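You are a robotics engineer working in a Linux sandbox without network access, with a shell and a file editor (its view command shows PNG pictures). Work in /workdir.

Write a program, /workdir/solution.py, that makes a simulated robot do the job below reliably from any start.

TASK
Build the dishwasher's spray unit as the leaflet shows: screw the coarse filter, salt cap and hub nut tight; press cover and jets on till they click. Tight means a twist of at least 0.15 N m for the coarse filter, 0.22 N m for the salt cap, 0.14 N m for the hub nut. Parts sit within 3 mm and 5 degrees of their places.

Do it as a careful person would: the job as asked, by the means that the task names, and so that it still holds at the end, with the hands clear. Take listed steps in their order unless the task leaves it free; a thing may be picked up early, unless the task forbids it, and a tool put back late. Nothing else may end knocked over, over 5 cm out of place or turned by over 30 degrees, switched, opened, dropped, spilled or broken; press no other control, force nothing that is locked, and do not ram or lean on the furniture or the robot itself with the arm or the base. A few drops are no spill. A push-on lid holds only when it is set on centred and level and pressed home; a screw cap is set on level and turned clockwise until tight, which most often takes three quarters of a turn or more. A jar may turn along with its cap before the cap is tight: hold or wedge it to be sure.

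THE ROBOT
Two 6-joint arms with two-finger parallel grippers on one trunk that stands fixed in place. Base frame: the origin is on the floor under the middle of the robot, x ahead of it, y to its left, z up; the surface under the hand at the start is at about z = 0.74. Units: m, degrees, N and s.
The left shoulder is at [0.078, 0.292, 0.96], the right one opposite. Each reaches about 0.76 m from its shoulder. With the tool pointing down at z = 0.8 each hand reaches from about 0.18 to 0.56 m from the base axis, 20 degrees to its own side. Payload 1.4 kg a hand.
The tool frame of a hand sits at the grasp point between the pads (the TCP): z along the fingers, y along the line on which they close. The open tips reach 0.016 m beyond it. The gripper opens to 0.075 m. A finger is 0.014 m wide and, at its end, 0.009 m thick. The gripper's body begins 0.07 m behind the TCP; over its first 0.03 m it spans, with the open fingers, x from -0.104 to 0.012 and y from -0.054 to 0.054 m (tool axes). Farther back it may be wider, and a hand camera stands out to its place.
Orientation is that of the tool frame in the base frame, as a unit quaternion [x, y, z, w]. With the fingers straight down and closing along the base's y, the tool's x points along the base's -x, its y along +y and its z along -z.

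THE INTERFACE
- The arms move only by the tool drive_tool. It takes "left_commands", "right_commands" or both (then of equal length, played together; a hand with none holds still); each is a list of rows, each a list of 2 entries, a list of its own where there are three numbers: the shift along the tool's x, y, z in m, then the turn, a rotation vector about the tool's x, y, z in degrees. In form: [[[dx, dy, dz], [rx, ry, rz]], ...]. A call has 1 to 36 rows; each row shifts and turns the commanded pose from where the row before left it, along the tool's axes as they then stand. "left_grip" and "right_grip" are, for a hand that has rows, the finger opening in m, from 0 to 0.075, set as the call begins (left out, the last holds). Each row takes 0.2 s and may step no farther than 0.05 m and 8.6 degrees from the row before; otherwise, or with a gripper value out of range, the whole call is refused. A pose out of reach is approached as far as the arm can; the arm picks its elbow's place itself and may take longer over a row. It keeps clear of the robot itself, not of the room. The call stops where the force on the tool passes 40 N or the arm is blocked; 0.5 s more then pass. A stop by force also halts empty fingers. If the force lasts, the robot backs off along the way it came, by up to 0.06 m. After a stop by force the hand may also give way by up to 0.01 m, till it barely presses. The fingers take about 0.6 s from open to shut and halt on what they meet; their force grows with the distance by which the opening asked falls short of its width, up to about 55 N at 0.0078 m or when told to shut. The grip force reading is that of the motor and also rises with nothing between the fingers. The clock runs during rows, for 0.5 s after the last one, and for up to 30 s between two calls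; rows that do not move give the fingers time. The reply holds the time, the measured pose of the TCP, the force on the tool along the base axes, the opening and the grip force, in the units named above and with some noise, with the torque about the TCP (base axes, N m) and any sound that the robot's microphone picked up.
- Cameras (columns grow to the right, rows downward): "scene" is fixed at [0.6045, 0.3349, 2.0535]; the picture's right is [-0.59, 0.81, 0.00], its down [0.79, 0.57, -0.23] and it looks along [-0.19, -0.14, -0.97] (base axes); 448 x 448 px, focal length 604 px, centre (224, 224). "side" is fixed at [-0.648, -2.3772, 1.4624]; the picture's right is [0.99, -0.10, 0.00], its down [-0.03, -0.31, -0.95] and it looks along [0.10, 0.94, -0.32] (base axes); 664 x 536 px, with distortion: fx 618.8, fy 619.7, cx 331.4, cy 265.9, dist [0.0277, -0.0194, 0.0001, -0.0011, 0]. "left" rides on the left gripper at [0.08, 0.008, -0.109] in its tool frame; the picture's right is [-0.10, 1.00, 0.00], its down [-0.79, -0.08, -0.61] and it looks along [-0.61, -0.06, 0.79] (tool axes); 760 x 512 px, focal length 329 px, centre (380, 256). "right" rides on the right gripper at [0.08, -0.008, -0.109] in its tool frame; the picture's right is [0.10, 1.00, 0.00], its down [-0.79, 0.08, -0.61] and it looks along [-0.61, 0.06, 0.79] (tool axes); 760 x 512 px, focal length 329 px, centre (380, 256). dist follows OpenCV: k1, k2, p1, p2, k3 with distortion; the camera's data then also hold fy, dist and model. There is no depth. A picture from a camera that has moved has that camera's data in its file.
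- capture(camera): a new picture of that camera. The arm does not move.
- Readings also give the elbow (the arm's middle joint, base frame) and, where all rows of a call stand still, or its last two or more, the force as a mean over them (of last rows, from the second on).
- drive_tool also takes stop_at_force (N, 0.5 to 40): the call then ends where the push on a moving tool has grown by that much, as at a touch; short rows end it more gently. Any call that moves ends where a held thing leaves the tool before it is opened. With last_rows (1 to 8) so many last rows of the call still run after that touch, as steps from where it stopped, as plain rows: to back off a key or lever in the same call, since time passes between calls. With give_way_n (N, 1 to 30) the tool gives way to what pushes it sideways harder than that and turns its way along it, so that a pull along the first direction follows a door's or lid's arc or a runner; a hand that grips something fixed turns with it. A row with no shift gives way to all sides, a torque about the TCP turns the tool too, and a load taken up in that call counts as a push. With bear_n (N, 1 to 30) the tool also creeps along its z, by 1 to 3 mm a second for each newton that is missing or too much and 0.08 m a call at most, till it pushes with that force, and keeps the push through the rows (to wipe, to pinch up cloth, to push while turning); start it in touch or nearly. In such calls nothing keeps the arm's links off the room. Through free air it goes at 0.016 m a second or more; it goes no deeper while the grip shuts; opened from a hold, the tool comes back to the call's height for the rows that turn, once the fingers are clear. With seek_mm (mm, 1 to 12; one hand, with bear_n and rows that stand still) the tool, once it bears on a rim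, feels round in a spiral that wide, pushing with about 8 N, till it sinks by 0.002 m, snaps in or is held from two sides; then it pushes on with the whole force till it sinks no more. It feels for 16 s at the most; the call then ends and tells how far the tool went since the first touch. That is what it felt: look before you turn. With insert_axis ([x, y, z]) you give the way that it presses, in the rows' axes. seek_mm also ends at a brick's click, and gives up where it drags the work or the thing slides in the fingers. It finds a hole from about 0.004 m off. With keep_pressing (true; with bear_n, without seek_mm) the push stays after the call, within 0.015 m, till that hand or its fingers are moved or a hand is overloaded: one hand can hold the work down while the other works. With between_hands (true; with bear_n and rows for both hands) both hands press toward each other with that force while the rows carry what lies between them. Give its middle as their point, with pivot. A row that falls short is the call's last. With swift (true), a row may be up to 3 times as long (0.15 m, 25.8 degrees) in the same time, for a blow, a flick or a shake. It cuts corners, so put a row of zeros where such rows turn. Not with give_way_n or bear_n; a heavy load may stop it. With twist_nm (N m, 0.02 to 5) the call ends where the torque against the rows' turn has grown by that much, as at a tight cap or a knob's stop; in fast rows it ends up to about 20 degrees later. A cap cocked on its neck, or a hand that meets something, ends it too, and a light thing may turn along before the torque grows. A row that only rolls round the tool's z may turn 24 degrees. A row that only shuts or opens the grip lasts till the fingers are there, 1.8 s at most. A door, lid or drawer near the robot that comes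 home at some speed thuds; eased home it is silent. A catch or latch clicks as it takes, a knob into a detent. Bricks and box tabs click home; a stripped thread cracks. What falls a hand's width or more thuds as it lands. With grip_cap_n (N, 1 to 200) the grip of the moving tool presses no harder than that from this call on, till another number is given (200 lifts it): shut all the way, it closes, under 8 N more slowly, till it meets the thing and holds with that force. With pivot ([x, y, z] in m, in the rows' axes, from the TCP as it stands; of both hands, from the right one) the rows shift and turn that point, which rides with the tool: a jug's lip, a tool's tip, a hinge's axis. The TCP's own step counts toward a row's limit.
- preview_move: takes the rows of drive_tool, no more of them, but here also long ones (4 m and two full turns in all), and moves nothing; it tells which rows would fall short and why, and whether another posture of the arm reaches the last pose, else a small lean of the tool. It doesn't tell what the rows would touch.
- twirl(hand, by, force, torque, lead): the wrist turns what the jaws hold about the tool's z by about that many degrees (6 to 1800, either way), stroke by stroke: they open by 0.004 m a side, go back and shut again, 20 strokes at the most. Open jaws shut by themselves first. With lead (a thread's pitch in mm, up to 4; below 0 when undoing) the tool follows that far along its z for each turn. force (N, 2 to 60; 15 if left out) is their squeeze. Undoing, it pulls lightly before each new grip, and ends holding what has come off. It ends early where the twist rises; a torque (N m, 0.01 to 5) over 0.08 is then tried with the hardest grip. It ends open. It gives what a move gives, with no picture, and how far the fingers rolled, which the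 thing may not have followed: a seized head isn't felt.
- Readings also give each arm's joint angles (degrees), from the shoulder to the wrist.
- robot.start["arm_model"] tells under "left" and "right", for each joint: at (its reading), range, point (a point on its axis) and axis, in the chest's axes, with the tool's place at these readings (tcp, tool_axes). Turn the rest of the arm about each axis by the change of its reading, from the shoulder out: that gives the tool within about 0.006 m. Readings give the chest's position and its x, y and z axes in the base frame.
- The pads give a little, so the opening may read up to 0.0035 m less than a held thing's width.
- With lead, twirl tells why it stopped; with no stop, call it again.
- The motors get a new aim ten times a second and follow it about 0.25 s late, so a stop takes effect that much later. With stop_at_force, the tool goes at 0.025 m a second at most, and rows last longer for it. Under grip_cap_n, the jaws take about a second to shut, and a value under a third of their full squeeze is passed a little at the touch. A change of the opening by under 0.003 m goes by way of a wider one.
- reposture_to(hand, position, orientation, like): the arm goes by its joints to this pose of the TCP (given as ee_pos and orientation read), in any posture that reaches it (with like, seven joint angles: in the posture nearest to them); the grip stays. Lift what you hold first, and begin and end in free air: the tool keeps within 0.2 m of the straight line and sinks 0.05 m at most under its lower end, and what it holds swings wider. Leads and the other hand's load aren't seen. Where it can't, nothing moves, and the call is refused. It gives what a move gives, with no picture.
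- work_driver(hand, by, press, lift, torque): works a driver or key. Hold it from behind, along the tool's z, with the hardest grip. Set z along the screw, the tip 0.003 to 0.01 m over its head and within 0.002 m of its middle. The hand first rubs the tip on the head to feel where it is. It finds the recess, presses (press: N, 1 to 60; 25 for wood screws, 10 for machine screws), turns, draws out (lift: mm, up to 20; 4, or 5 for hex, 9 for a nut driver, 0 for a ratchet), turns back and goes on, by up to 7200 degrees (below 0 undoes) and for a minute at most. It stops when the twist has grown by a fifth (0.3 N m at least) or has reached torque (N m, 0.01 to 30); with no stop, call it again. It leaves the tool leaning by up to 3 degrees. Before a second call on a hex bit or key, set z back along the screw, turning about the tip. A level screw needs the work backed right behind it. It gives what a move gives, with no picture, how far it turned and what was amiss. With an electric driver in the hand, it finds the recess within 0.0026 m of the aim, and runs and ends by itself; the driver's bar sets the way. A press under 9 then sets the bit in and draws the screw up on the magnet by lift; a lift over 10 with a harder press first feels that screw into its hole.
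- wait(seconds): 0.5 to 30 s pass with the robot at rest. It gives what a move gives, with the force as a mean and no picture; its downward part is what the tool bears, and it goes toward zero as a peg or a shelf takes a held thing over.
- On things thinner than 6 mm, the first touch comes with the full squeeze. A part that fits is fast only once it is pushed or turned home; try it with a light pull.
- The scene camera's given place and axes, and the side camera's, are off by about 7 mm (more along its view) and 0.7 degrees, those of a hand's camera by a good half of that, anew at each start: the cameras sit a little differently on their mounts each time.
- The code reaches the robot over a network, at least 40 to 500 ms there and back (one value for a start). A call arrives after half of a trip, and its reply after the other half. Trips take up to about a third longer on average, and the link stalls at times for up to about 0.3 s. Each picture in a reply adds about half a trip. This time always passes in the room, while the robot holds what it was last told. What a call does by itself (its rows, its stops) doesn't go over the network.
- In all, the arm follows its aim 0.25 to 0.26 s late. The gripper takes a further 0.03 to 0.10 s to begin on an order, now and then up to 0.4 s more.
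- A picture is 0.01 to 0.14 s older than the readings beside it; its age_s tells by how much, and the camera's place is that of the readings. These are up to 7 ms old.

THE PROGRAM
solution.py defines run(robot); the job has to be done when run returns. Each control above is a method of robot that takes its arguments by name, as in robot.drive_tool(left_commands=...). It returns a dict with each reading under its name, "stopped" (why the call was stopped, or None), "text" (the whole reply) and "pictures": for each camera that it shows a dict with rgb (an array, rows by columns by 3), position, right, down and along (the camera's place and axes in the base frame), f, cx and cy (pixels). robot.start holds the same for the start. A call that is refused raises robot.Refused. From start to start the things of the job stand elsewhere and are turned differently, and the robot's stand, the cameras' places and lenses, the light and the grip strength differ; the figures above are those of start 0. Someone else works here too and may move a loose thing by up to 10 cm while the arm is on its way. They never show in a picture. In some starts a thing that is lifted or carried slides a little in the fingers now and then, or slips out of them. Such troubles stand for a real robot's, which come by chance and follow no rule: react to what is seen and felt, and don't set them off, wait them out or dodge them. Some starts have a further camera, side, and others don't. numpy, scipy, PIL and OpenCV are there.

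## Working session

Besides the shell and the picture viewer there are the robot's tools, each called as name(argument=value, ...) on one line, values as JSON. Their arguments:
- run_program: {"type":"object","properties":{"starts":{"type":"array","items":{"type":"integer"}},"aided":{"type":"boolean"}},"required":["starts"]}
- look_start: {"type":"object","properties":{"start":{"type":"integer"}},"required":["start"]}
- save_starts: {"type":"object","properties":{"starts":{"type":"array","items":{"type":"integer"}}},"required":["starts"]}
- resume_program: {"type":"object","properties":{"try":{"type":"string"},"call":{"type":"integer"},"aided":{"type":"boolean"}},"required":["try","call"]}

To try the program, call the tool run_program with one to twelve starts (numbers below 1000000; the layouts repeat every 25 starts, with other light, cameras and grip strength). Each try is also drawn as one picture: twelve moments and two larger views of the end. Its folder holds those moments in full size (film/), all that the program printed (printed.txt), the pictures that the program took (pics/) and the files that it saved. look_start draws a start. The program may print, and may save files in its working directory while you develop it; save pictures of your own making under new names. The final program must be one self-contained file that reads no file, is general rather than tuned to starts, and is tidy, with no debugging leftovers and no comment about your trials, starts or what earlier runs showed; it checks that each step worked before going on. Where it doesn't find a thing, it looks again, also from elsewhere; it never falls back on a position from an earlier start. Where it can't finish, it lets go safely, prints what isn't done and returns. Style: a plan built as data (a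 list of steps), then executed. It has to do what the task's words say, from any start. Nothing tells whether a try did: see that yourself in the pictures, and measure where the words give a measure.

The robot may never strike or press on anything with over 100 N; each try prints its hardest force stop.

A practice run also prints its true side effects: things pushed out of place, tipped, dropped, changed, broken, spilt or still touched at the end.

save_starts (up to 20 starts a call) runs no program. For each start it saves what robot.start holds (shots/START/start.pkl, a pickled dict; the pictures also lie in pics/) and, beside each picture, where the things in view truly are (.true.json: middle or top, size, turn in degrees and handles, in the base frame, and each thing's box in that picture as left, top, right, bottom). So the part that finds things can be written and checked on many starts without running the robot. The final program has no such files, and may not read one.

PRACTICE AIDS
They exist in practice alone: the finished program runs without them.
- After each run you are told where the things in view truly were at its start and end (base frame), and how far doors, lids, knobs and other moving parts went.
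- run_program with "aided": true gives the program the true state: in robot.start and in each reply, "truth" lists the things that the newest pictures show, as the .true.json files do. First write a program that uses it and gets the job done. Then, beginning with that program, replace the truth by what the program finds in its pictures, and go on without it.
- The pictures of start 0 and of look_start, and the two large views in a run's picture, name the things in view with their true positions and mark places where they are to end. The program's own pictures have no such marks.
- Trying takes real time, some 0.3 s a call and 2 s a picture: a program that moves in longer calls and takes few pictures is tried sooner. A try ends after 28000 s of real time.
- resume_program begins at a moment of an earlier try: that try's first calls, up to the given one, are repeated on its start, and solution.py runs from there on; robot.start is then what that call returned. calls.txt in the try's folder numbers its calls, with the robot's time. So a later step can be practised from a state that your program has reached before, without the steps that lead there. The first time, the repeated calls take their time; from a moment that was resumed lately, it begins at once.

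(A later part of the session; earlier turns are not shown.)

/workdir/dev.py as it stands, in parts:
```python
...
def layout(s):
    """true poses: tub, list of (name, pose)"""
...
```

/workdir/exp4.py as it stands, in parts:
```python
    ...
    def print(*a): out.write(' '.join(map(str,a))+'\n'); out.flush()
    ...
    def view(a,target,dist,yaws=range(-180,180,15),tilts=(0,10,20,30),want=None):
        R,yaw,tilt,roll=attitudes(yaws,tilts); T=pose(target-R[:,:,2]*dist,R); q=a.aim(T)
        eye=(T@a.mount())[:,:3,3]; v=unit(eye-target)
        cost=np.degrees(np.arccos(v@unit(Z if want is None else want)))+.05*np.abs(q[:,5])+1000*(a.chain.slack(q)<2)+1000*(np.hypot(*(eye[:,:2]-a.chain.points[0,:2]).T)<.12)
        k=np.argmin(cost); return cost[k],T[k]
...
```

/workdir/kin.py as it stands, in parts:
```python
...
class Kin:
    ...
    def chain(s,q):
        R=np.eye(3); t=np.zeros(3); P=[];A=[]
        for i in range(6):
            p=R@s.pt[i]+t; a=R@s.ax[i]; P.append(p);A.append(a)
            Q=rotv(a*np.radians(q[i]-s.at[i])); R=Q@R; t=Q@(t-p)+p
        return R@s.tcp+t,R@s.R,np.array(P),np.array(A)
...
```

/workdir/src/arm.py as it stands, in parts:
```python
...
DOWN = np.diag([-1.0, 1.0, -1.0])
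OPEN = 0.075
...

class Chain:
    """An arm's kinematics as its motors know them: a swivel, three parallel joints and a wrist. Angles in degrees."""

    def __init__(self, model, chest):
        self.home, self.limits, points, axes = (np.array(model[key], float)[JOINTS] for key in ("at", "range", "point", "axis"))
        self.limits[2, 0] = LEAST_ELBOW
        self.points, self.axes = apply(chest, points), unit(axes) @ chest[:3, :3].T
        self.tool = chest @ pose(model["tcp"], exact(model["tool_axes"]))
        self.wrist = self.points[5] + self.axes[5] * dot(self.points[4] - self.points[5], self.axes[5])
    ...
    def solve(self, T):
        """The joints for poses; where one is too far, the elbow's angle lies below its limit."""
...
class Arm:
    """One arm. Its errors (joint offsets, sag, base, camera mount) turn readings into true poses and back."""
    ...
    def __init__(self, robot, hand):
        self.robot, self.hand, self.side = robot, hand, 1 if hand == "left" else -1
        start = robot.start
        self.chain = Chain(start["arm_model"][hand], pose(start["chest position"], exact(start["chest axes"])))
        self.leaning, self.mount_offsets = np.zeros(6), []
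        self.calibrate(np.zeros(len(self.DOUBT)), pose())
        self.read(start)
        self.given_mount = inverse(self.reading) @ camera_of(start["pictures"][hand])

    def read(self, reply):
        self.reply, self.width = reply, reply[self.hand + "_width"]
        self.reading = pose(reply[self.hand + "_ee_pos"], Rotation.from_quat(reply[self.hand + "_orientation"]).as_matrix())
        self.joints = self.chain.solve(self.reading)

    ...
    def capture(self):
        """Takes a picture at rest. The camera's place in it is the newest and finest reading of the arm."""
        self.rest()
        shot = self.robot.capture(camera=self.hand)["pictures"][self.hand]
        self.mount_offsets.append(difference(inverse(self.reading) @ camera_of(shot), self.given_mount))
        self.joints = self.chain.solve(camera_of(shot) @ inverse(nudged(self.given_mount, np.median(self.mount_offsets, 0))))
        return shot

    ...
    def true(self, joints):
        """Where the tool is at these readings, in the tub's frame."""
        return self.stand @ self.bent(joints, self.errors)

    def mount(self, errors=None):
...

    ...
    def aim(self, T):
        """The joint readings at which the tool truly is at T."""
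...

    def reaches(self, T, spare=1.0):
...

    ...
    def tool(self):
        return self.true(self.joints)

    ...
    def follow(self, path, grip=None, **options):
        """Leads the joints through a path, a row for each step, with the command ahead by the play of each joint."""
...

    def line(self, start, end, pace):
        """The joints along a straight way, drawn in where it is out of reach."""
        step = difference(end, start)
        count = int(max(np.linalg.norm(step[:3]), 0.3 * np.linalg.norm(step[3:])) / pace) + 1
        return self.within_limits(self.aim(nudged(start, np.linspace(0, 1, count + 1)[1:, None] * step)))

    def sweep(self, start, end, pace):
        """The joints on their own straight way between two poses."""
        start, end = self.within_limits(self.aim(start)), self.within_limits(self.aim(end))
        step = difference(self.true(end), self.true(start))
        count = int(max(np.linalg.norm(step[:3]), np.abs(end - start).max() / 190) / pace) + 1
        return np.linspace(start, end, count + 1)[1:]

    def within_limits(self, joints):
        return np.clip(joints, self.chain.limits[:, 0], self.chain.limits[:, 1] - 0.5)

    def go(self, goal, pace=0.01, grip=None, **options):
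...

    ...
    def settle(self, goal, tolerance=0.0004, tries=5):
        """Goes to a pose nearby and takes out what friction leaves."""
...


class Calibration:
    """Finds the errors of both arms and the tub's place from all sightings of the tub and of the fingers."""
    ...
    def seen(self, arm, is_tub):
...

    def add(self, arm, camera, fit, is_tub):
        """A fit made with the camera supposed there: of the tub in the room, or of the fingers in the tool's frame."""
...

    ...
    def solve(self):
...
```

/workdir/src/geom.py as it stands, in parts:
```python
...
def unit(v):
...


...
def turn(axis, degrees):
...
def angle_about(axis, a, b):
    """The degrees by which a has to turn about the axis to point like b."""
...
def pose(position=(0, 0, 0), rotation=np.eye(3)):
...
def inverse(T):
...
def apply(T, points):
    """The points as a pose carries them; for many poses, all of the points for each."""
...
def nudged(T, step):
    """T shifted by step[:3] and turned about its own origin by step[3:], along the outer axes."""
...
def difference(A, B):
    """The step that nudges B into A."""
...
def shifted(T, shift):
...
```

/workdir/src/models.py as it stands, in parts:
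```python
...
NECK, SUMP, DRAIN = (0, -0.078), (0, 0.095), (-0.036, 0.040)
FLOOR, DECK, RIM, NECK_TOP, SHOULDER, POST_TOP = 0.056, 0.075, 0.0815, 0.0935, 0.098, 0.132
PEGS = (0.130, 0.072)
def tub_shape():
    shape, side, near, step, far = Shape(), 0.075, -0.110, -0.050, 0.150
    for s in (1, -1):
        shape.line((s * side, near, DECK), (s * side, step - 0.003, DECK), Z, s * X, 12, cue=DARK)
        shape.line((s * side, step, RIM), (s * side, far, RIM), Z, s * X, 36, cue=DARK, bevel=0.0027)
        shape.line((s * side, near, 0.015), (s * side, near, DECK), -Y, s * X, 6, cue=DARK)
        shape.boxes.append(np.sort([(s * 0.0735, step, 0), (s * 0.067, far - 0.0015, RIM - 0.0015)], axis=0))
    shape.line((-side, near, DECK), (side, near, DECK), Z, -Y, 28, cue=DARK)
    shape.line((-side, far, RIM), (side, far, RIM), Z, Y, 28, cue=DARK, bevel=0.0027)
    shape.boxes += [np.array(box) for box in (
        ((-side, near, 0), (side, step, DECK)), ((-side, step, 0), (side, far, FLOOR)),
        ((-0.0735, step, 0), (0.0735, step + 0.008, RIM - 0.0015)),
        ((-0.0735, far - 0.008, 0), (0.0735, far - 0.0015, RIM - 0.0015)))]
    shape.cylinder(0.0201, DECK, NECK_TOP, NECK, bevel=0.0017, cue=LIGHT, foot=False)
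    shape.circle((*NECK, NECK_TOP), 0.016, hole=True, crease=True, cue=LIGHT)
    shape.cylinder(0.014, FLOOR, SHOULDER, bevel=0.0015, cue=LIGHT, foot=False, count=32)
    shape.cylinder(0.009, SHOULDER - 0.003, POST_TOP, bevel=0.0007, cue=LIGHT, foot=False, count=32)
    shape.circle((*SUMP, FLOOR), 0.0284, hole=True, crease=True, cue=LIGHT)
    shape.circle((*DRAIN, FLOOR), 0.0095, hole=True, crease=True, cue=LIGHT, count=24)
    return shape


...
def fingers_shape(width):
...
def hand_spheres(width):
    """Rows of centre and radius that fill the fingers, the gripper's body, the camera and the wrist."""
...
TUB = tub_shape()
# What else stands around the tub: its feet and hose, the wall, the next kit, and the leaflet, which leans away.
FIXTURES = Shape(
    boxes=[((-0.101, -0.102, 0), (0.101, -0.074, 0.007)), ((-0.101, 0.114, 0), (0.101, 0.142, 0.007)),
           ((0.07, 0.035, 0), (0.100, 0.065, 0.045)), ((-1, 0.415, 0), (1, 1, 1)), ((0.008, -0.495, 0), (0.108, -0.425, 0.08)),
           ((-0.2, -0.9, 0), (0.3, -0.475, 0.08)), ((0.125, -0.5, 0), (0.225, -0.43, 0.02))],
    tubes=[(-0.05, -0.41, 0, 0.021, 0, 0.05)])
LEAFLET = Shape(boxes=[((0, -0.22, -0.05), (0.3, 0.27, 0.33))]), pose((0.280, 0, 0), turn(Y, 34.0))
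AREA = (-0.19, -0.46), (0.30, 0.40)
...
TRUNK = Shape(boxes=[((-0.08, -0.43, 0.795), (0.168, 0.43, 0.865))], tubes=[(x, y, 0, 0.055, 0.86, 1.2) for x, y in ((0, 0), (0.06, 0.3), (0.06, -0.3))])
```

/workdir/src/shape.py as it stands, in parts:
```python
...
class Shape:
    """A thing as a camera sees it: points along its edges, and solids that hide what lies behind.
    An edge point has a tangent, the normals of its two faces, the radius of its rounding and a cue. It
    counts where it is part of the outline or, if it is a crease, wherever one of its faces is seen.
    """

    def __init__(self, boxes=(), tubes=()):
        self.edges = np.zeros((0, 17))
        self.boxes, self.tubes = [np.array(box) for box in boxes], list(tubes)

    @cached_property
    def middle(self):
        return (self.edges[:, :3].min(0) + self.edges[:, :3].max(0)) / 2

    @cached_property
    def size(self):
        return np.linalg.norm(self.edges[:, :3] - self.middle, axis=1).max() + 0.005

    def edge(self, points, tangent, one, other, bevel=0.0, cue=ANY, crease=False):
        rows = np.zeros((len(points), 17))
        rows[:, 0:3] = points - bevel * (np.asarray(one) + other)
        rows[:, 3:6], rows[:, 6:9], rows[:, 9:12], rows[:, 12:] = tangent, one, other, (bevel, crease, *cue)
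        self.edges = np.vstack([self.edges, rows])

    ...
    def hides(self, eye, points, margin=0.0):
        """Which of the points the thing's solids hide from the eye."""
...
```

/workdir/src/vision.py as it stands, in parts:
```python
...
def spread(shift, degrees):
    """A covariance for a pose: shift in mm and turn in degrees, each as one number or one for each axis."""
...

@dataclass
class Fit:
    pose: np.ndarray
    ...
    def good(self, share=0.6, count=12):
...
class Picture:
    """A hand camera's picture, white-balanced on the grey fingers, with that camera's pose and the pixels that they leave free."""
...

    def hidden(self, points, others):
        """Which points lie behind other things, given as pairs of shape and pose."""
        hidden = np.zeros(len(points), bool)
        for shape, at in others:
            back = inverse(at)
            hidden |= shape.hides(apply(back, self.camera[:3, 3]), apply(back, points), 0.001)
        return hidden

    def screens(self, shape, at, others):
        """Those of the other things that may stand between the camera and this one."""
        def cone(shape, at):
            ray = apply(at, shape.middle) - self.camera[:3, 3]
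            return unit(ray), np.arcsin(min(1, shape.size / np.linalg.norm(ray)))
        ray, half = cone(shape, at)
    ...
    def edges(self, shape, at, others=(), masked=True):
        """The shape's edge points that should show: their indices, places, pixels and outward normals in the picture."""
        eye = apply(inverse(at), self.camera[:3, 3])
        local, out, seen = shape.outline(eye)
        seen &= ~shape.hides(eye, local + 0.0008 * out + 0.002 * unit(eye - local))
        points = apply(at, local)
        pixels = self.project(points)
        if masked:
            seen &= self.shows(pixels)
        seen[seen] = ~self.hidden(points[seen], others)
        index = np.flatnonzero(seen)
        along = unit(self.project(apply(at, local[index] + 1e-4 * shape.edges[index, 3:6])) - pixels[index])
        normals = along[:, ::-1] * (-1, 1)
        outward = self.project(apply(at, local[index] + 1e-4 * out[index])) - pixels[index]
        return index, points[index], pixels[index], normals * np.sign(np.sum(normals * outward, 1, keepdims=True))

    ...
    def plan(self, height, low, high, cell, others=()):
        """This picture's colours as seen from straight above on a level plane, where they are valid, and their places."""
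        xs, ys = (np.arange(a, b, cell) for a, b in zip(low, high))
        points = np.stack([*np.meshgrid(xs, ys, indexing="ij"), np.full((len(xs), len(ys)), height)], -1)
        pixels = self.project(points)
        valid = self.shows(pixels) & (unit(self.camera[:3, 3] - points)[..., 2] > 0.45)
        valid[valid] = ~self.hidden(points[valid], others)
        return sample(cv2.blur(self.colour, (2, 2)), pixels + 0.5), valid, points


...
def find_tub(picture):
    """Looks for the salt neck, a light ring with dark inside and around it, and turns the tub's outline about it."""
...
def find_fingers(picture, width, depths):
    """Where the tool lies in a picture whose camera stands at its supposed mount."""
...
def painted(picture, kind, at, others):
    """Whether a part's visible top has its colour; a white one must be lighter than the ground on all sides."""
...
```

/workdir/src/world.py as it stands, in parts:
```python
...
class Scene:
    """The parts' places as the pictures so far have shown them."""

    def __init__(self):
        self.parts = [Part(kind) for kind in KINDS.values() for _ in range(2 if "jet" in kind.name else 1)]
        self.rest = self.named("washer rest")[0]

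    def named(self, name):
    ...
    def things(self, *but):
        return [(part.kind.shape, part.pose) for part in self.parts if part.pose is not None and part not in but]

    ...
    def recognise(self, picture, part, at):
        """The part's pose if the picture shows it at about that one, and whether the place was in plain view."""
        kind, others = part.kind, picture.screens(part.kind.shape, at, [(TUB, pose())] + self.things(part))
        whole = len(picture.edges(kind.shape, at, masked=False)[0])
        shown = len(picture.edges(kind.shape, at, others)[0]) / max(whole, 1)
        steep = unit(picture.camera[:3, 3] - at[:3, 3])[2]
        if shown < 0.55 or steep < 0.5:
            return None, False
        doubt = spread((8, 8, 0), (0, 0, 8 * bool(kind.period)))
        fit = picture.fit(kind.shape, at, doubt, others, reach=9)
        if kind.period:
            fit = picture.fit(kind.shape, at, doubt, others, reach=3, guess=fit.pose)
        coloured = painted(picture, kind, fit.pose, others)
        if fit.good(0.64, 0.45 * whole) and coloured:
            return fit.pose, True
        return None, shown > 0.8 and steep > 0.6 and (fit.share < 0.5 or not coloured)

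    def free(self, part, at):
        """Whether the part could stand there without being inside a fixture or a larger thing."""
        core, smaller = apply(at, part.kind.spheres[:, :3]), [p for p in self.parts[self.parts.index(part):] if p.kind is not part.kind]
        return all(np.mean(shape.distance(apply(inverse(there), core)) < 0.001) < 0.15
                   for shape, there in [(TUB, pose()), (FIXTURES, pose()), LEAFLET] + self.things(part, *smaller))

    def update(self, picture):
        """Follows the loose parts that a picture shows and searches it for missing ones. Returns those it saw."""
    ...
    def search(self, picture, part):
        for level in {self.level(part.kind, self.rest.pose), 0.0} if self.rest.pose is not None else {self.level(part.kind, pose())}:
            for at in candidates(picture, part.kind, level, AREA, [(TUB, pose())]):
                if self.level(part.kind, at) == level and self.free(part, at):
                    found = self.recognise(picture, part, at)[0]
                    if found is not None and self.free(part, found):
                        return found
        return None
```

View /workdir/tmp/a.png

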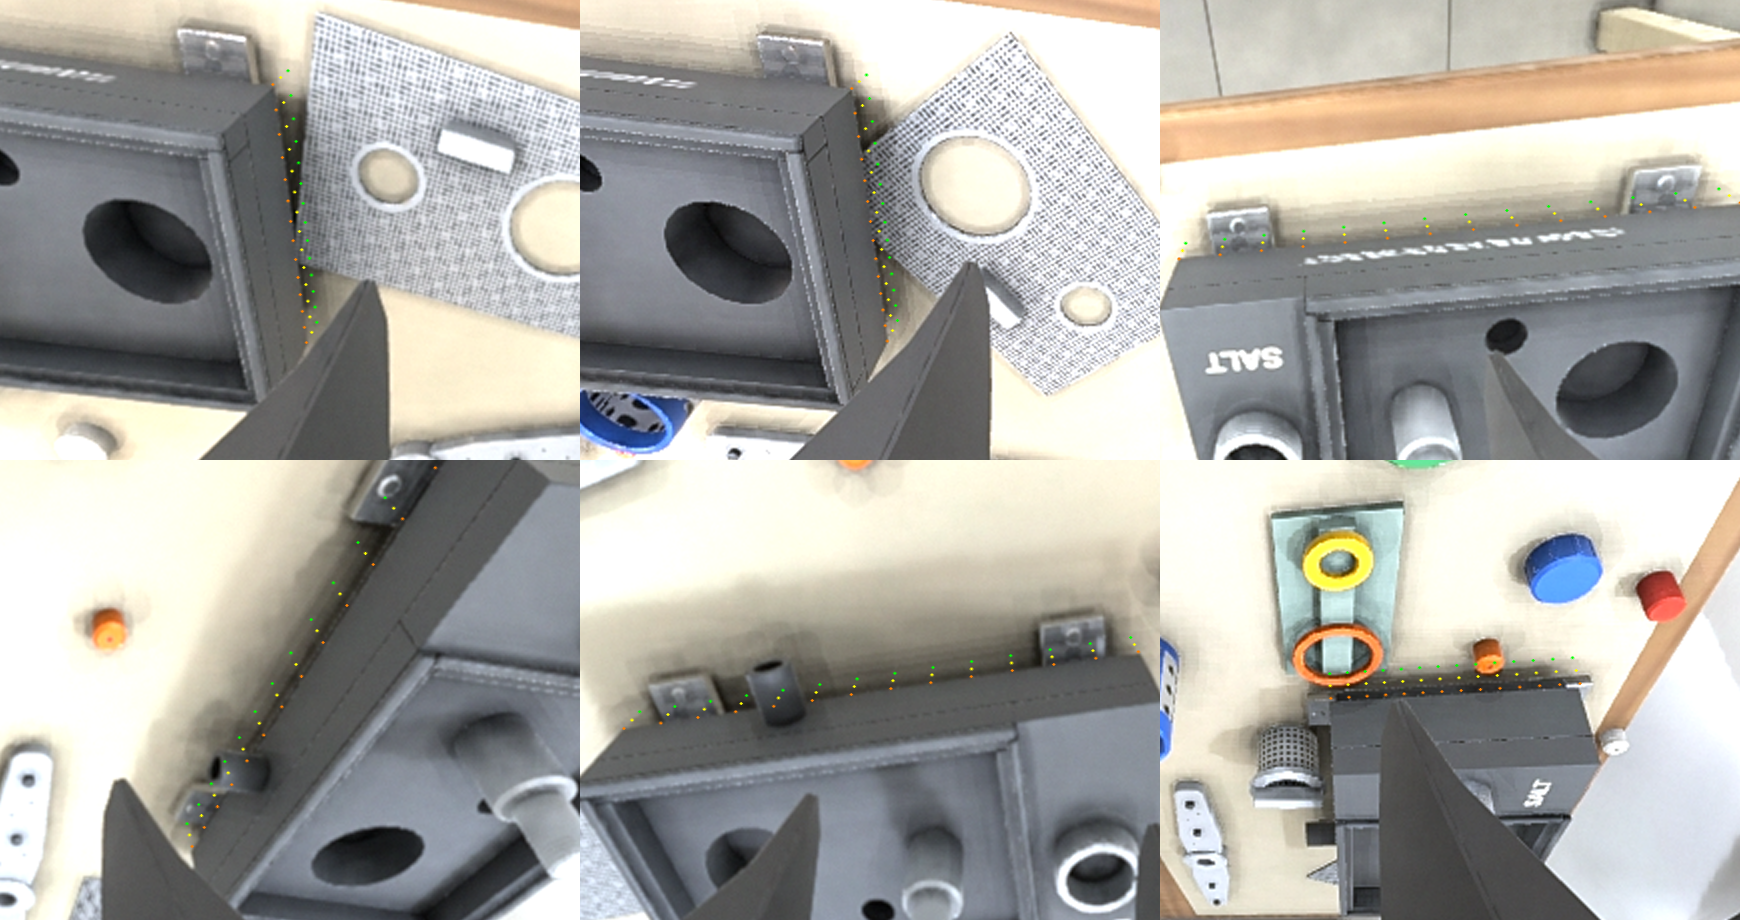

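```bash
cd /workdir && python3 - <<'E'
s=open('src/models.py').read()
s=s.replace("FLOOR, DECK, RIM, NECK_TOP, SHOULDER, POST_TOP = 0.056,","BELLY, FLOOR, DECK, RIM, NECK_TOP, SHOULDER, POST_TOP = 0.020, 0.056,")
s=s.replace("(s * side, near, 0.015)","(s * side, near, BELLY)")
s=s.replace("(s * 0.0735, step, 0)","(s * 0.0735, step, BELLY)")
s=s.replace('''        ((-side, near, 0), (side, step, DECK)), ((-side, step, 0), (side, far, FLOOR)),
        ((-0.0735, step, 0), (0.0735, step + 0.008, RIM - 0.0015)),
        ((-0.0735, far - 0.008, 0), (0.0735, far - 0.0015, RIM - 0.0015)))]''','''        ((-side, near, BELLY), (side, step, DECK)), ((-side, step, BELLY), (side, far, FLOOR)),
        ((-0.0735, step, BELLY), (0.0735, step + 0.008, RIM - 0.0015)),
        ((-0.0735, far - 0.008, BELLY), (0.0735, far - 0.0015, RIM - 0.0015)))]''')
a=s.index('FIXTURES = '); b=s.index('LEAFLET = ')
s=s[:a]+'''FIXTURES = Shape(
    boxes=[((-0.101, -0.102, 0), (0.101, -0.076, 0.007)), ((-0.101, 0.114, 0), (-0.05, 0.141, 0.007)), ((0.05, 0.114, 0), (0.101, 0.141, 0.007)),
           ((0.07, 0.083, 0.022), (0.101, 0.107, 0.048)), ((-0.5, 0.415, 0), (0.6, 0.5, 1)), ((0.008, -0.495, 0), (0.108, -0.425, 0.08)),
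           ((-0.2, -0.9, 0), (0.3, -0.475, 0.08)), ((0.125, -0.5, 0), (0.225, -0.43, 0.02))],
    tubes=[(-0.05, -0.41, 0, 0.021, 0, 0.05)])
'''+s[b:]
open('src/models.py','w').write(s)

s=open('src/shape.py').read()
a=s.index('    @cached_property\n    def middle'); b=s.index('    def edge(self')
s=s[:a]+'''    @cached_property
    def bounds(self):
        corners = np.vstack(self.boxes + [[(x - r, y - r, low), (x + r, y + r, high)] for x, y, _, r, low, high in self.tubes] + [self.edges[:, :3]])
        return np.array([corners.min(0), corners.max(0)])

'''+s[b:]
open('src/shape.py','w').write(s)

s=open('src/vision.py').read()
s=s.replace('''            ray = apply(at, shape.middle) - self.camera[:3, 3]
            return unit(ray), np.arcsin(min(1, shape.size / np.linalg.norm(ray)))''','''            ray = apply(at, shape.bounds.mean(0)) - self.camera[:3, 3]
            sine = np.linalg.norm(np.ptp(shape.bounds, axis=0)) / 2 / np.linalg.norm(ray)
            return unit(ray), np.arcsin(sine) if sine < 1 else np.pi''')
s=s.replace('''    def hidden(self, points, others):
        """Which points lie behind other things, given as pairs of shape and pose."""
        hidden = np.zeros(len(points), bool)
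        for shape, at in others:
            back = inverse(at)
            hidden |= shape.hides(apply(back, self.camera[:3, 3]), apply(back, points), 0.001)
        return hidden

''','')
s=s.replace("self.hidden(points[seen], others)","hidden(self.camera[:3, 3], points[seen], others)").replace("self.hidden(points[valid], others)","hidden(self.camera[:3, 3], points[valid], others)")
s=s.replace('''@dataclass
class Fit:''','''def hidden(eye, points, things, margin=0.001):
    """Which points lie behind the things, given as pairs of shape and pose."""
    behind = np.zeros(len(points), bool)
    for shape, at in things:
        behind |= shape.hides(apply(inverse(at), eye), apply(inverse(at), points), margin)
    return behind


@dataclass
class Fit:''')
open('src/vision.py','w').write(s)

s=open('src/world.py').read()
s=s.replace('''    def __init__(self):
        self.parts =''','''    def __init__(self, trunk):
        self.fixed = [(TUB, pose()), (FIXTURES, pose()), LEAFLET, (TRUNK, trunk)]
        self.parts =''')
s=s.replace('''        return [(part.kind.shape, part.pose) for part in self.parts if part.pose is not None and part not in but]''','''        return self.fixed + [(part.kind.shape, part.pose) for part in self.parts if part.pose is not None and part not in but]''')
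s=s.replace("[(TUB, pose())] + self.things(part))","self.things(part))")
s=s.replace('''        return all(np.mean(shape.distance(apply(inverse(there), core)) < 0.001) < 0.15
                   for shape, there in [(TUB, pose()), (FIXTURES, pose()), LEAFLET] + self.things(part, *smaller))''','''        return all(np.mean(shape.distance(apply(inverse(there), core)) < 0) < 0.25 for shape, there in self.things(part, *smaller))''')
s=s.replace("AREA, [(TUB, pose())])","AREA, self.fixed[:1])")
s=s.replace('''        coloured = painted(picture, kind, fit.pose, others)
        if fit.good(0.64, 0.45 * whole) and coloured:
            return fit.pose, True
        return None, shown > 0.8 and steep > 0.6 and (fit.share < 0.5 or not coloured)''','''        if fit.good(0.64, 0.45 * whole) and (painted(picture, kind, fit.pose, others) or part.pose is not None and fit.share > 0.85):
            return fit.pose, True
        return None, shown > 0.8 and steep > 0.6''')
open('src/world.py','w').write(s)

s=open('src/arm.py').read()
a=s.index('    def line(self'); b=s.index('    def within_limits')
s=s[:a]+'''    def line(self, start, end, pace):
        """The joints along a straight way, drawn in where it is out of reach."""
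        step = difference(end, start)
        return self.within_limits(self.aim(nudged(start, eased(max(np.linalg.norm(step[:3]), 0.3 * np.linalg.norm(step[3:])), pace) * step)))

    def sweep(self, start, end, pace):
        """The joints on their own straight way between two poses."""
        start, end = self.within_limits(self.aim(start)), self.within_limits(self.aim(end))
        step = difference(self.true(end), self.true(start))
        return start + eased(max(np.linalg.norm(step[:3]), np.abs(end - start).max() / 190), pace) * (end - start)

'''+s[b:]
s=s.replace('''class Chain:''','''def eased(length, pace):
    """The shares of a way at each row, for a soft start and end."""
    return (1 - np.cos(np.linspace(0, np.pi, int(1.5 * length / pace) + 2)[1:, None])) / 2


class Chain:''')
open('src/arm.py','w').write(s)
E
cat > src/planner.py <<'E'


# ---------------------------------------------------------------- choosing poses and ways

TIP = 0.016         # from the grasp point to the fingertips
HOVER = 0.07        # from where a part is looked at before it is gripped
MARGIN = 0.010      # by which the fingers open wider than a part
YAWS = pose(rotation=turn(Z, np.arange(0.0, 360, 10)))
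NEVER = 1e3         # the cost of what cannot be done


class Failure(Exception):
    """A step, or an attempt at it, cannot go on."""


def attitude(yaw, tilt):
    """The tool pointing down, leaning toward its camera by tilt."""
    return turn(Z, np.asarray(yaw, float)) @ turn(-Y, np.asarray(tilt, float)) @ DOWN


def hold_for(grip, yaw, tilt, aside=0.0):
    """The tool's pose in a part's frame: its fingertips at the grip's height, and their pads across the part's middle."""
    rotation = attitude(yaw, tilt)
    lowest = min((rotation @ (x, 0, TIP))[2] for x in (-0.007, 0.007))
    pad = rotation @ (aside, 0, TIP - 0.005)
    return pose((grip.xy[0] - pad[0], grip.xy[1] - pad[1], grip.height - lowest), rotation)


def gaps(tools, spheres, things, ground=0.0):
    """For each pose of the tool, how far each of its spheres stays from the bench and the things, up to 0.04 m."""
    centres = apply(tools, spheres[:, :3])
    nearest = np.minimum(centres[..., 2] - ground, spheres[:, 3] + 0.04)
    for shape, at in things:
        local = apply(inverse(at), centres)
        near = np.maximum(shape.bounds[0] - local, local - shape.bounds[1]).max(-1) < nearest
        nearest[near] = np.minimum(nearest[near], shape.distance(local[near]))
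    return nearest - spheres[:, 3]


def strain(arm, tools):
    """The cost of tool poses for the joints: it grows toward their limits and toward a straight elbow."""
    joints = arm.aim(tools)
    slack = arm.chain.slack(joints)
    return np.where(slack > 1, 4 / np.maximum(slack, 1) + np.maximum(50 - joints[..., 2], 0) / 15 + np.abs(joints[..., 5]) / 400, NEVER)


def cost_of(arm, ways, width, things):
    """The cost of short ways of the hand, given as (choices, poses along the way, 4, 4)."""
    costs = strain(arm, ways.reshape(-1, 4, 4)).reshape(ways.shape[:2]).max(1)
    possible = costs < NEVER
    if possible.any():
        spheres = hand_spheres(width)
        room = gaps(ways[possible].reshape(-1, 4, 4), spheres, things).reshape(possible.sum(), ways.shape[1], -1).min(1)
        costs[possible] += np.sum(np.clip(1 - room / 0.012, 0, 2) ** 3, 1) + NEVER * (room.min(1) < -0.0005)
    return costs


def pick_costs(arm, kind, places, grip, hold, things):
    """The cost of gripping a part at each of these places, coming along the fingers with the part in view."""
    tools = places @ hold
    ways = [tools @ pose(-back * Z) for back in (0, 0.015, 0.04, HOVER)] + [shifted(tools, 0.02 * Z)]
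    costs = cost_of(arm, np.stack(ways, 1), grip.width + MARGIN, things)
    for k in np.flatnonzero(costs < NEVER):
        rim = apply(places[k], [(grip.xy[0] + x, grip.xy[1] + y, kind.face) for x in (-0.008, 0.008) for y in (-0.008, 0.008)])
        costs[k] += 3 * hidden((ways[3][k] @ arm.mount())[:3, 3], rim, things[:1]).mean()
    return costs


def place_costs(arm, places, grip, hold, rise, things):
    """The cost of bringing a held part down on each of these places from that height, and of letting it go there."""
    ways = [shifted(places @ hold, up * Z) for up in np.linspace(0, rise, 3)]
    return cost_of(arm, np.stack(ways, 1), grip.width + MARGIN, things)


def route(arm, goal, spheres, things, pace):
    """Joints that lead up, across and down to a pose, clear of the things and above any that may have been moved."""
    start, best = arm.tool, (-1, None)
    allowed = min(0.012, gaps(np.array([start, goal]), spheres, things).min()) - 0.003
    ground = 0.05 if np.linalg.norm(difference(goal, start) * (1, 1, 0, 0.1, 0.1, 0.1)) > 0.03 else -1
    for height in np.arange(min(start[2, 3], goal[2, 3]), 0.36, 0.025):
        above, beyond = (shifted(T, max(0, height - T[2, 3]) * Z) for T in (start, goal))
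        legs = arm.line(start, above, pace), arm.line(beyond, goal, pace)
        for via in [], [pose(beyond[:3, 3], above[:3, :3])], [pose(above[:3, 3], beyond[:3, :3])]:
            stops = [above, *via, beyond]
            across = np.vstack([arm.sweep(a, b, pace) for a, b in zip(stops, stops[1:])])
            room = gaps(arm.true(across), spheres, things, ground).min() - (0.02 if ground > 0 else allowed)
            room = min(room, gaps(arm.true(np.vstack(legs)), spheres, things).min() - allowed)
            best = max(best, (room, np.vstack([legs[0], across, legs[1]])), key=lambda way: way[0])
            if room >= 0:
                return best[1]
    if best[0] < -0.012:
        raise Failure("no free way for the " + arm.hand + " hand")
    return best[1]


def sidestep(arm, hand, load, things):
    """The level shift after which a part that was just gripped can rise freely, as from under the tub's edge."""
    shifts = np.array([0 * X] + [far * turn(Z, angle) @ X for far in (0.008, 0.016, 0.03, 0.045) for angle in range(0, 360, 30)])
    costs = []
    for shift in shifts:
        along = gaps(shifted(arm.tool, np.linspace(0, 1, 4)[:, None] * shift + 0.003 * Z), np.vstack([hand, load]), things, -1).min(1)
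        rising = shifted(arm.tool, shift + np.arange(0.012, 0.1, 0.012)[:, None] * Z)
        room = gaps(rising, np.vstack([hand, load]), things, -1).min()
        costs.append(np.linalg.norm(shift) + 6 * max(0, 0.006 - room) + 6 * max(0, min(along[0], 0.004) - along.min())
                     + 0.1 * (not arm.reaches(rising[0])))
    return shifts[np.argmin(costs)]


def viewpoints(arm, cells, things):
    """Poses from which a hand can look over the bench, and which cells each of them shows well."""
    x, y, yaw, tilt = (g.ravel() for g in np.meshgrid(np.arange(-0.15, 0.25, 0.06), np.arange(-0.35, 0.36, 0.07), np.arange(0, 360, 30), (0, 15, 30)))
    tools = pose(np.c_[x, y, np.full(len(x), 0.17)], attitude(yaw, tilt))
    tools = tools[arm.chain.slack(arm.aim(tools)) > 5]
    tools = tools[gaps(tools, hand_spheres(OPEN), things).min(1) > 0.025]
    return tools, np.array([in_view(tool @ arm.mount(), cells, things) for tool in tools])


def in_view(camera, cells, things):
    """Which cells a hand's camera sees steeply, from near by and clear of its fingers."""
    local = apply(inverse(camera), cells)
    across, down = (local[:, :2] / np.maximum(local[:, 2:], 0.01)).T
    far = np.linalg.norm(local, axis=1)
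    shown = (np.abs(across) < 1.0) & (-0.7 < down) & (down < -0.12) & (far < 0.45) & (camera[2, 3] > 0.68 * far)
    shown[shown] = ~hidden(camera[:3, 3], cells[shown], things, 0.004)
    return shown
E
cat > src/job.py <<'E'


# ---------------------------------------------------------------- looking

class Workplace:
    """The two arms, what they know of themselves and of the bench, and their moves through free air."""

    def __init__(self, robot):
        self.robot, self.arms = robot, [Arm(robot, hand) for hand in ("left", "right")]
        self.calibration = Calibration(self.arms)
        self.scene = Scene(inverse(self.calibration.tub))
        self.cells = np.stack(np.meshgrid(*(np.arange(a + 0.05, b - 0.02, 0.015) for a, b in zip(*AREA)), 0.008), -1).reshape(-1, 3)
        self.views = {}

    def obstacles(self, arm, *but):
        other = self.arms[arm.side > 0]
        return self.scene.things(*but) + [(Shape([((-0.11, -0.06, -0.3), (0.1, 0.06, 0.02))]), other.tool)]

    def load(self, arm):
        """The spheres of what the hand holds, in the tool's frame."""
        if arm.part is None:
            return np.zeros((0, 4))
        return np.c_[apply(inverse(arm.hold), arm.part.kind.spheres[:, :3]), arm.part.kind.spheres[:, 3]]

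    def travel(self, arm, goal):
        """Brings a hand to a pose in free air, after the other one has made room."""
        other = self.arms[arm.side > 0]
        if not other.parked:
            other.parked = True
            self.fly(other, inverse(self.calibration.tub) @ pose((0.24, other.side * 0.365, 1.03), attitude(other.side * 20, 0)))
        arm.parked = False
        self.fly(arm, goal)

    def fly(self, arm, goal):
        spheres = np.vstack([hand_spheres(OPEN), self.load(arm)])
        path = route(arm, goal, spheres, self.obstacles(arm), 0.03 if arm.part else 0.04)
        if arm.follow(path, None if arm.part else OPEN):
            raise Failure(f"the {arm.hand} hand was stopped on its way: {arm.reply['stopped']}")
        arm.settle(goal, 0.003, 2)

    def picture(self, arm, shot, joints=None):
        return Picture(shot, arm.true(arm.joints if joints is None else joints) @ arm.mount(), arm.mount(), arm.width)

    def look(self, arm):
        """Takes a picture and learns from the fingers and the tub in it how the arm truly stands."""
        shot, calibration = arm.capture(), self.calibration
        if arm.width > OPEN - 0.003:
            picture = Picture(shot, arm.mount(), arm.mount(), arm.width)
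            if calibration.seen(arm, False):
                fit = picture.fit(fingers_shape(arm.width), pose(), spread(2, 0.3), reach=4, masked=False)
            else:
                fit = find_fingers(picture, arm.width, np.arange(-0.012, 0.013, 0.002))
            if fit.good(0.7):
                calibration.add(arm, picture.camera, fit, False)
                if calibration.seen(arm, False) == 1:
                    calibration.solve()
        picture, known = self.picture(arm, shot), calibration.seen(arm, True)
        others = self.scene.things()[3:] + ([(arm.part.kind.shape, arm.tool @ inverse(arm.hold))] if arm.part else [])
        doubt = spread(12, 3) if known < 3 else spread(4, 0.8)
        fit = picture.fit(TUB, pose(), doubt, others, reach=(45, 25, 20, 10)[min(known, 3)])
        fit = picture.fit(TUB, pose(), doubt, others, reach=4, guess=fit.pose)
        if not known and not fit.good(0.86, 150):
            fit = find_tub(picture)
        note("look", arm.hand, "tub %.2f %d" % (fit.share, fit.count), mm(fit.pose))
        if fit.good(0.84, 70):
            calibration.add(arm, picture.camera, fit, True)
            calibration.solve()
            self.scene.fixed[3] = TRUNK, inverse(calibration.tub)
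        return shot

    def facing(self, arm, target, distance, yaws):
        """A free pose in reach from which the hand's camera looks down on a point, if there is one."""
        rotations = attitude(*(g.ravel() for g in np.meshgrid(yaws, (0, 10, 20, 30, 40))))
        tools = pose(target - distance * rotations[:, :, 2], rotations)
        costs = strain(arm, tools) - 10 * unit((tools @ arm.mount())[:, :3, 3] - target)[:, 2]
        costs += NEVER * (gaps(tools, hand_spheres(OPEN), self.scene.things()).min(1) < 0.025)
        return tools[np.argmin(costs)] if costs.min() < NEVER / 2 else None

    def calibrate(self):
        """Finds the tub, and has each hand look at it from several sides."""
        for arm in self.arms:
            if arm.tool[2, 3] < 0.25:
                arm.go(shifted(arm.tool, (0.26 - arm.tool[2, 3]) * Z), 0.03)
            self.look(arm)
        for y in 0, -0.2, 0.2, -0.1, 0.1:
            if not any(self.calibration.seen(arm, True) for arm in self.arms):
                arm = self.arms[y <= 0]
                self.travel(arm, self.facing(arm, np.array([0, y, 0.06]), 0.22, range(0, 360, 15)))
                self.look(arm)
        shots, target = [], np.array([0, -0.02, 0.08])
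        for arm in self.arms:
            for k, (yaw, distance) in enumerate(((-60, 0.15), (60, 0.15), (0, 0.11), (-30, 0.18), (30, 0.18), (0, 0.2))):
                goal = self.facing(arm, target, distance, [yaw + angle_about(Z, X, target - apply(arm.stand, arm.chain.points[0]))])
                if goal is not None and (k < 3 or self.calibration.seen(arm, True) < 3):
                    self.travel(arm, goal)
                    shots.append((arm, self.look(arm), arm.joints))
            if self.calibration.seen(arm, True) < 2:
                raise Failure(f"the {arm.hand} hand's camera does not find the tub")
        return [self.picture(*shot) for shot in shots]

    def survey(self, wanted, pictures=()):
        """Looks over the bench, each time where most is still unseen, till the wanted parts are all found."""
        solid = self.scene.fixed[:1] + self.scene.fixed[3:]
        for arm in self.arms:
            if arm not in self.views:
                self.views[arm] = viewpoints(arm, self.cells, self.scene.fixed)
        unseen, used = np.ones(len(self.cells)), {arm: np.zeros(len(self.views[arm][0]), bool) for arm in self.arms}
        for picture in pictures:
            self.scene.update(picture)
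            unseen[in_view(picture.camera, self.cells, solid)] *= 0.2
        for _ in range(24):
            if all(part.pose is not None for part in wanted):
                return
            gains = {arm: (self.views[arm][1] @ unseen) * ~used[arm] * (0.6 if arm.parked else 1) for arm in self.arms}
            arm = max(self.arms, key=lambda arm: gains[arm].max())
            best = np.argmax(gains[arm])
            used[arm][best] = True
            unseen[self.views[arm][1][best]] *= 0.1
            self.travel(arm, self.views[arm][0][best])
            self.scene.update(self.picture(arm, self.look(arm)))
            note("survey", arm.hand, [part.kind.name for part in wanted if part.pose is None])
E
python3 - <<'E'
s=open('/workdir/src/arm.py').read()
s=s.replace("        self.leaning, self.mount_offsets = np.zeros(6), []\n","        self.leaning, self.mount_offsets = np.zeros(6), []\n        self.part, self.hold, self.parked = None, None, False\n")
open('/workdir/src/arm.py','w').write(s)
E
cat > an8.py <<'E'
from dev import *
exec(open('src/planner.py').read())
class R: pass
def setup(s):
    r=R(); r.start=pickle.load(open(f'shots/{s}/start.pkl','rb')); tub,parts=layout(s)
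    if tub is None: return None
    arms=[Arm(r,h) for h in('left','right')]
    for a in arms: a.calibrate(a.errors,tub)
    S=Scene(inverse(tub))
    for n,T in parts:
        free=[p for p in S.named(n) if p.pose is None]
        if free: free[0].pose=inverse(tub)@T
    return arms,S
if __name__=='__main__':
  for s in range(25):
    x=setup(s)
    if x is None: continue
    arms,S=x; row=[]; t=time.process_time()
    for p in S.parts:
        if p.pose is None or not p.kind.grips: continue
        o=[]
        for a in arms:
            for gi,g in enumerate(p.kind.grips):
                places=p.pose@YAWS if not g.yaws else p.pose[None]
                for tilt in(0,-10,-20,10,20,30,40):
                    for yaw in g.yaws or(0,):
                        for aside in(0,.004):
                            c=pick_costs(a,p.kind,places,g,hold_for(g,yaw,tilt,aside),S.things()).min(); o.append((c+abs(tilt)/10+aside*500+gi,a.hand[0],tilt,gi,aside))
        c=min(o)
        if c[0]>5 or c[2]: row.append('%s %.0f %s t%d g%d a%d'%(p.kind.name.split()[0],c[0],c[1],c[2],c[3],c[4]*1000))
    print(s,'%.0fs'%(time.process_time()-t),'; '.join(row),flush=True)
E
python3 an8.py
```

```text
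0 11s fine 4 l t-10 g0 a0; coarse 4 l t30 g0 a0; salt 5 r t30 g0 a0; orange 1000 l t0 g0 a0; orange 3 l t-10 g0 a0
1 11s coarse 4 l t20 g0 a0
2 10s coarse 3 r t10 g0 a0; salt 4 r t20 g0 a0; pump 4 l t-20 g0 a0
3 9s spray 1000 l t0 g0 a0; fine 7 r t40 g0 a0; coarse 9 l t30 g0 a0; orange 3 r t-10 g0 a0
4 11s fine 4 r t-10 g0 a0; coarse 3 l t20 g0 a0; orange 1000 l t0 g0 a0; white 4 r t-20 g0 a0; white 1000 l t0 g0 a0
5 11s fine 5 r t30 g0 a0; coarse 4 l t20 g0 a0; pump 3 l t-10 g0 a0; orange 1000 l t0 g0 a0; white 4 l t20 g0 a0
6 12s coarse 3 r t10 g0 a0; pump 4 l t-10 g0 a0; orange 1000 l t0 g0 a0; orange 4 r t20 g0 a0
7 6s fine 6 r t40 g0 a0; pump 6 l t-20 g0 a0; drain 3 r t-10 g0 a0; white 5 r t40 g0 a0
8 8s spray 1000 l t0 g0 a0; fine 5 l t30 g0 a0; coarse 4 r t30 g0 a0; salt 3 l t10 g0 a0; hub 5 r t30 g0 a0; white 7 l t0 g0 a0
9 8s spray 1000 l t0 g0 a0; coarse 5 r t40 g0 a0; salt 5 r t30 g0 a0; orange 6 r t-10 g0 a0
10 8s coarse 3 r t10 g0 a0; pump 4 r t-20 g0 a0; orange 3 l t-10 g0 a0; orange 1000 l t0 g0 a0
11 8s spray 1000 l t0 g0 a0; fine 6 l t40 g0 a0; coarse 5 r t30 g0 a0; salt 5 r t30 g0 a0; pump 4 l t-10 g0 a0; white 3 r t-10 g0 a0
12 6s spray 1000 l t0 g0 a0; fine 3 l t10 g0 a0; coarse 4 r t30 g0 a0; salt 5 r t30 g0 a0; pump 11 r t40 g0 a4; orange 6 l t40 g0 a0
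13 9s salt 4 r t-10 g0 a0; orange 3 l t-10 g0 a0; white 5 l t-20 g0 a0; white 2 l t10 g0 a0
14 7s coarse 6 l t40 g0 a0; salt 6 r t30 g0 a0; pump 4 l t20 g0 a0; orange 4 r t20 g0 a0; orange 7 r t-10 g0 a4
15 9s spray 4 l t-10 g0 a0; fine 5 r t30 g0 a0; coarse 3 r t20 g0 a0; pump 6 l t30 g0 a0
16 7s spray 1000 l t0 g0 a0; fine 5 r t-20 g0 a0; salt 9 l t20 g0 a0; salt 2 r t10 g0 a0; pump 11 r t40 g0 a4; drain 6 r t40 g0 a0
17 9s spray 1000 l t0 g0 a0; fine 6 l t40 g0 a0; coarse 3 l t10 g0 a0; salt 3 r t-10 g0 a0; pump 4 l t20 g0 a0; orange 7 l t-10 g0 a4; white 3 l t10 g0 a0
18 10s coarse 3 r t10 g0 a0; orange 6 l t-10 g0 a4
20 8s spray 1000 l t0 g0 a0; fine 5 l t30 g0 a0; coarse 3 l t10 g0 a0; salt 6 r t30 g0 a0; drain 2 l t10 g0 a0; orange 1000 l t0 g0 a0; white 5 r t-10 g0 a0
21 9s salt 5 r t30 g0 a0; pump 4 l t-10 g0 a0; orange 3 l t-10 g0 a0; white 3 l t-10 g0 a0; white 4 l t20 g0 a0
22 6s mesh 7 l t40 g0 a0; spray 1000 l t0 g0 a0; coarse 3 r t10 g0 a0; pump 4 r t-20 g0 a0; orange 4 r t-20 g0 a0
23 7s spray 1000 l t0 g0 a0; fine 6 r t40 g0 a0; coarse 6 r t40 g1 a0; orange 4 r t30 g0 a0; orange 10 r t-10 g0 a4
24 7s fine 4 l t-10 g0 a0; salt 4 l t20 g0 a0; hub 5 r t30 g0 a0
```

```bash
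cd /workdir && cat > an9.py <<'E'
from an8 import *
def hold2(g,tilt,roll,aside,h):
    R=turn(-Y,float(tilt))@turn(X,float(roll))@DOWN; w=g.width/2+.004
    low=min((R@(x,y,TIP))[2] for x in(-.007,.007) for y in(-w-.004,w+.004)); pad=R@(aside,0,TIP-.005)
    return pose((-pad[0],-pad[1],h-low),R)
Y5=pose(rotation=turn(Z,np.arange(0.,360,7.5)))
for s in(0,4,5,6,10,20,23,14,12,16):
    arms,S=setup(s)
    for p in S.parts:
        if p.pose is None or p.kind.name not in('orange jet','white jet','pump cover'): continue
        g=p.kind.grips[0]
        if min(pick_costs(a,p.kind,p.pose@YAWS,g,hold_for(g,0,t),S.things()).min() for a in arms for t in(0,-10,-20,20,30,40))<8: continue
        print(s,p.kind.name,p.pose[:2,3]*1000,'base',(inverse(S.fixed[3][1])@p.pose)[:2,3]*1000); o=[]
        for a in arms:
            for tilt in range(-30,51,10):
                for roll in(-30,-20,-10,0,10,20,30):
                    for aside in(-.004,0,.004):
                        T=p.pose@Y5@hold2(g,tilt,roll,aside,.002); ok=a.chain.slack(a.aim(T))>1
                        if ok.any():
                            G=gaps(T[ok],hand_spheres(g.width+.008),S.things(p),-1); k=np.argmax(G.min(1)); o.append((round(G[k].min()*1000,1),a.hand[0],tilt,roll,aside*1000,np.flatnonzero(ok)[k]*7.5,int(G[k].argmin())))
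        o.sort(reverse=True)
        for r in(0,10,20): print('    roll<=',r,[x for x in o if abs(x[3])<=r][:2])
E
python3 an9.py | sed 's/np.float64//g'
```

```text
0 orange jet [-93.  42.] base [267. 227.]
    roll<= 0 [((-6.8), 'l', 50, 0, -4.0, (292.5), 53), ((-6.9), 'r', 50, 0, 0, (52.5), 50)]
    roll<= 10 [((-2.0), 'l', 0, 10, 4.0, (247.5), 18), ((-2.2), 'l', 0, -10, 4.0, (97.5), 37)]
    roll<= 20 [((-1.4), 'l', 30, 20, 4.0, (247.5), 2), ((-1.5), 'r', 30, -20, 4.0, (97.5), 21)]
4 orange jet [-97.  55.] base [213.  90.]
    roll<= 0 [((-12.4), 'r', 30, 0, -4.0, (82.5), 33), ((-12.7), 'r', 40, 0, -4.0, (7.5), 45)]
    roll<= 10 [((-10.6), 'r', 30, 10, 4.0, (67.5), 58), ((-10.9), 'l', 30, -10, 4.0, (120.0), 18)]
    roll<= 20 [((-10.6), 'r', 30, 10, 4.0, (67.5), 58), ((-10.9), 'l', 30, -10, 4.0, (120.0), 18)]
4 white jet [-106.  -15.] base [204.  20.]
    roll<= 0 [((-13.1), 'l', 30, 0, 0, (135.0), 38), ((-13.1), 'l', 30, 0, -4.0, (135.0), 38)]
    roll<= 10 [((-10.2), 'l', 30, -10, -4.0, (150.0), 18), ((-10.5), 'r', 0, 10, 4.0, (22.5), 37)]
    roll<= 20 [((-10.2), 'l', 30, -10, -4.0, (150.0), 18), ((-10.5), 'r', 0, 10, 4.0, (22.5), 37)]
5 orange jet [-83.  47.] base [277. 182.]
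    roll<= 0 [((-2.6), 'r', 0, 0, 0, (187.5), 57), ((-4.4), 'r', 0, 0, -4.0, (187.5), 57)]
    roll<= 10 [((-2.6), 'r', 0, 0, 0, (187.5), 57), ((-4.4), 'r', 0, 0, -4.0, (187.5), 57)]
    roll<= 20 [((-2.6), 'r', 0, 0, 0, (187.5), 57), ((-4.4), 'r', 0, 0, -4.0, (187.5), 57)]
6 orange jet [-101.   55.] base [209. 140.]
    roll<= 0 [((-11.4), 'r', 30, 0, 0, (225.0), 41), ((-12.3), 'l', 40, 0, 0, (285.0), 17)]
    roll<= 10 [((-9.8), 'r', 30, 10, 4.0, (210.0), 37), ((-11.3), 'l', 30, -10, 4.0, (262.5), 18)]
    roll<= 20 [((-9.8), 'r', 30, 10, 4.0, (210.0), 37), ((-11.0), 'l', 20, -20, 4.0, (277.5), 14)]
10 orange jet [-127.   39.] base [183. 124.]
    roll<= 0 [((-15.5), 'r', -10, 0, 4.0, (15.0), 15), ((-15.5), 'r', -10, 0, 0, (15.0), 15)]
    roll<= 10 [((-14.7), 'l', -10, -10, 4.0, (52.5), 45), ((-15.5), 'r', -10, 0, 4.0, (15.0), 15)]
    roll<= 20 [((-10.8), 'l', 30, -20, -4.0, (292.5), 46), ((-11.0), 'r', 0, 20, 4.0, (105.0), 34)]
20 orange jet [ 91. -32.] base [501.  53.]
    roll<= 0 [((-4.2), 'l', 10, 0, 4.0, (352.5), 57), ((-5.0), 'l', 10, 0, 0, (352.5), 57)]
    roll<= 10 [((-2.5), 'l', 10, -10, 4.0, (315.0), 37), ((-4.2), 'l', 10, 0, 4.0, (352.5), 57)]
    roll<= 20 [((3.3), 'l', 10, -20, 4.0, (330.0), 37), ((-0.4), 'l', 10, -20, 0, (315.0), 37)]
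23 orange jet [-82. -39.] base [328.  -4.]
    roll<= 0 [((4.2), 'l', -10, 0, 4.0, (75.0), 5), ((3.4), 'r', -10, 0, 4.0, (60.0), 24)]
    roll<= 10 [((4.3), 'l', -20, -10, 4.0, (75.0), 5), ((4.2), 'l', -10, 0, 4.0, (75.0), 5)]
    roll<= 20 [((4.8), 'l', -10, -20, 4.0, (67.5), 21), ((4.7), 'r', -20, 20, 4.0, (67.5), 24)]
12 pump cover [210. -96.] base [620. -11.]
    roll<= 0 [((2.2), 'r', 40, 0, 0, (112.5), 58), ((1.6), 'r', 40, 0, 4.0, (112.5), 58)]
    roll<= 10 [((5.3), 'r', 40, -10, -4.0, (180.0), 17), ((5.0), 'r', 40, 10, 4.0, (105.0), 58)]
    roll<= 20 [((14.8), 'r', 30, 20, 0, (105.0), 18), ((12.2), 'r', 30, 20, -4.0, (105.0), 18)]
16 pump cover [ 215. -225.] base [675. -90.]
    roll<= 0 [((-1.5), 'r', 40, 0, 4.0, (22.5), 57), ((-2.5), 'r', 40, 0, 0, (15.0), 58)]
    roll<= 10 [((3.9), 'r', 40, 10, 4.0, (15.0), 57), ((2.4), 'r', 40, 10, 0, (15.0), 57)]
    roll<= 20 [((8.4), 'r', 40, 20, 4.0, (7.5), 57), ((7.2), 'r', 40, 20, 0, (7.5), 57)]
```

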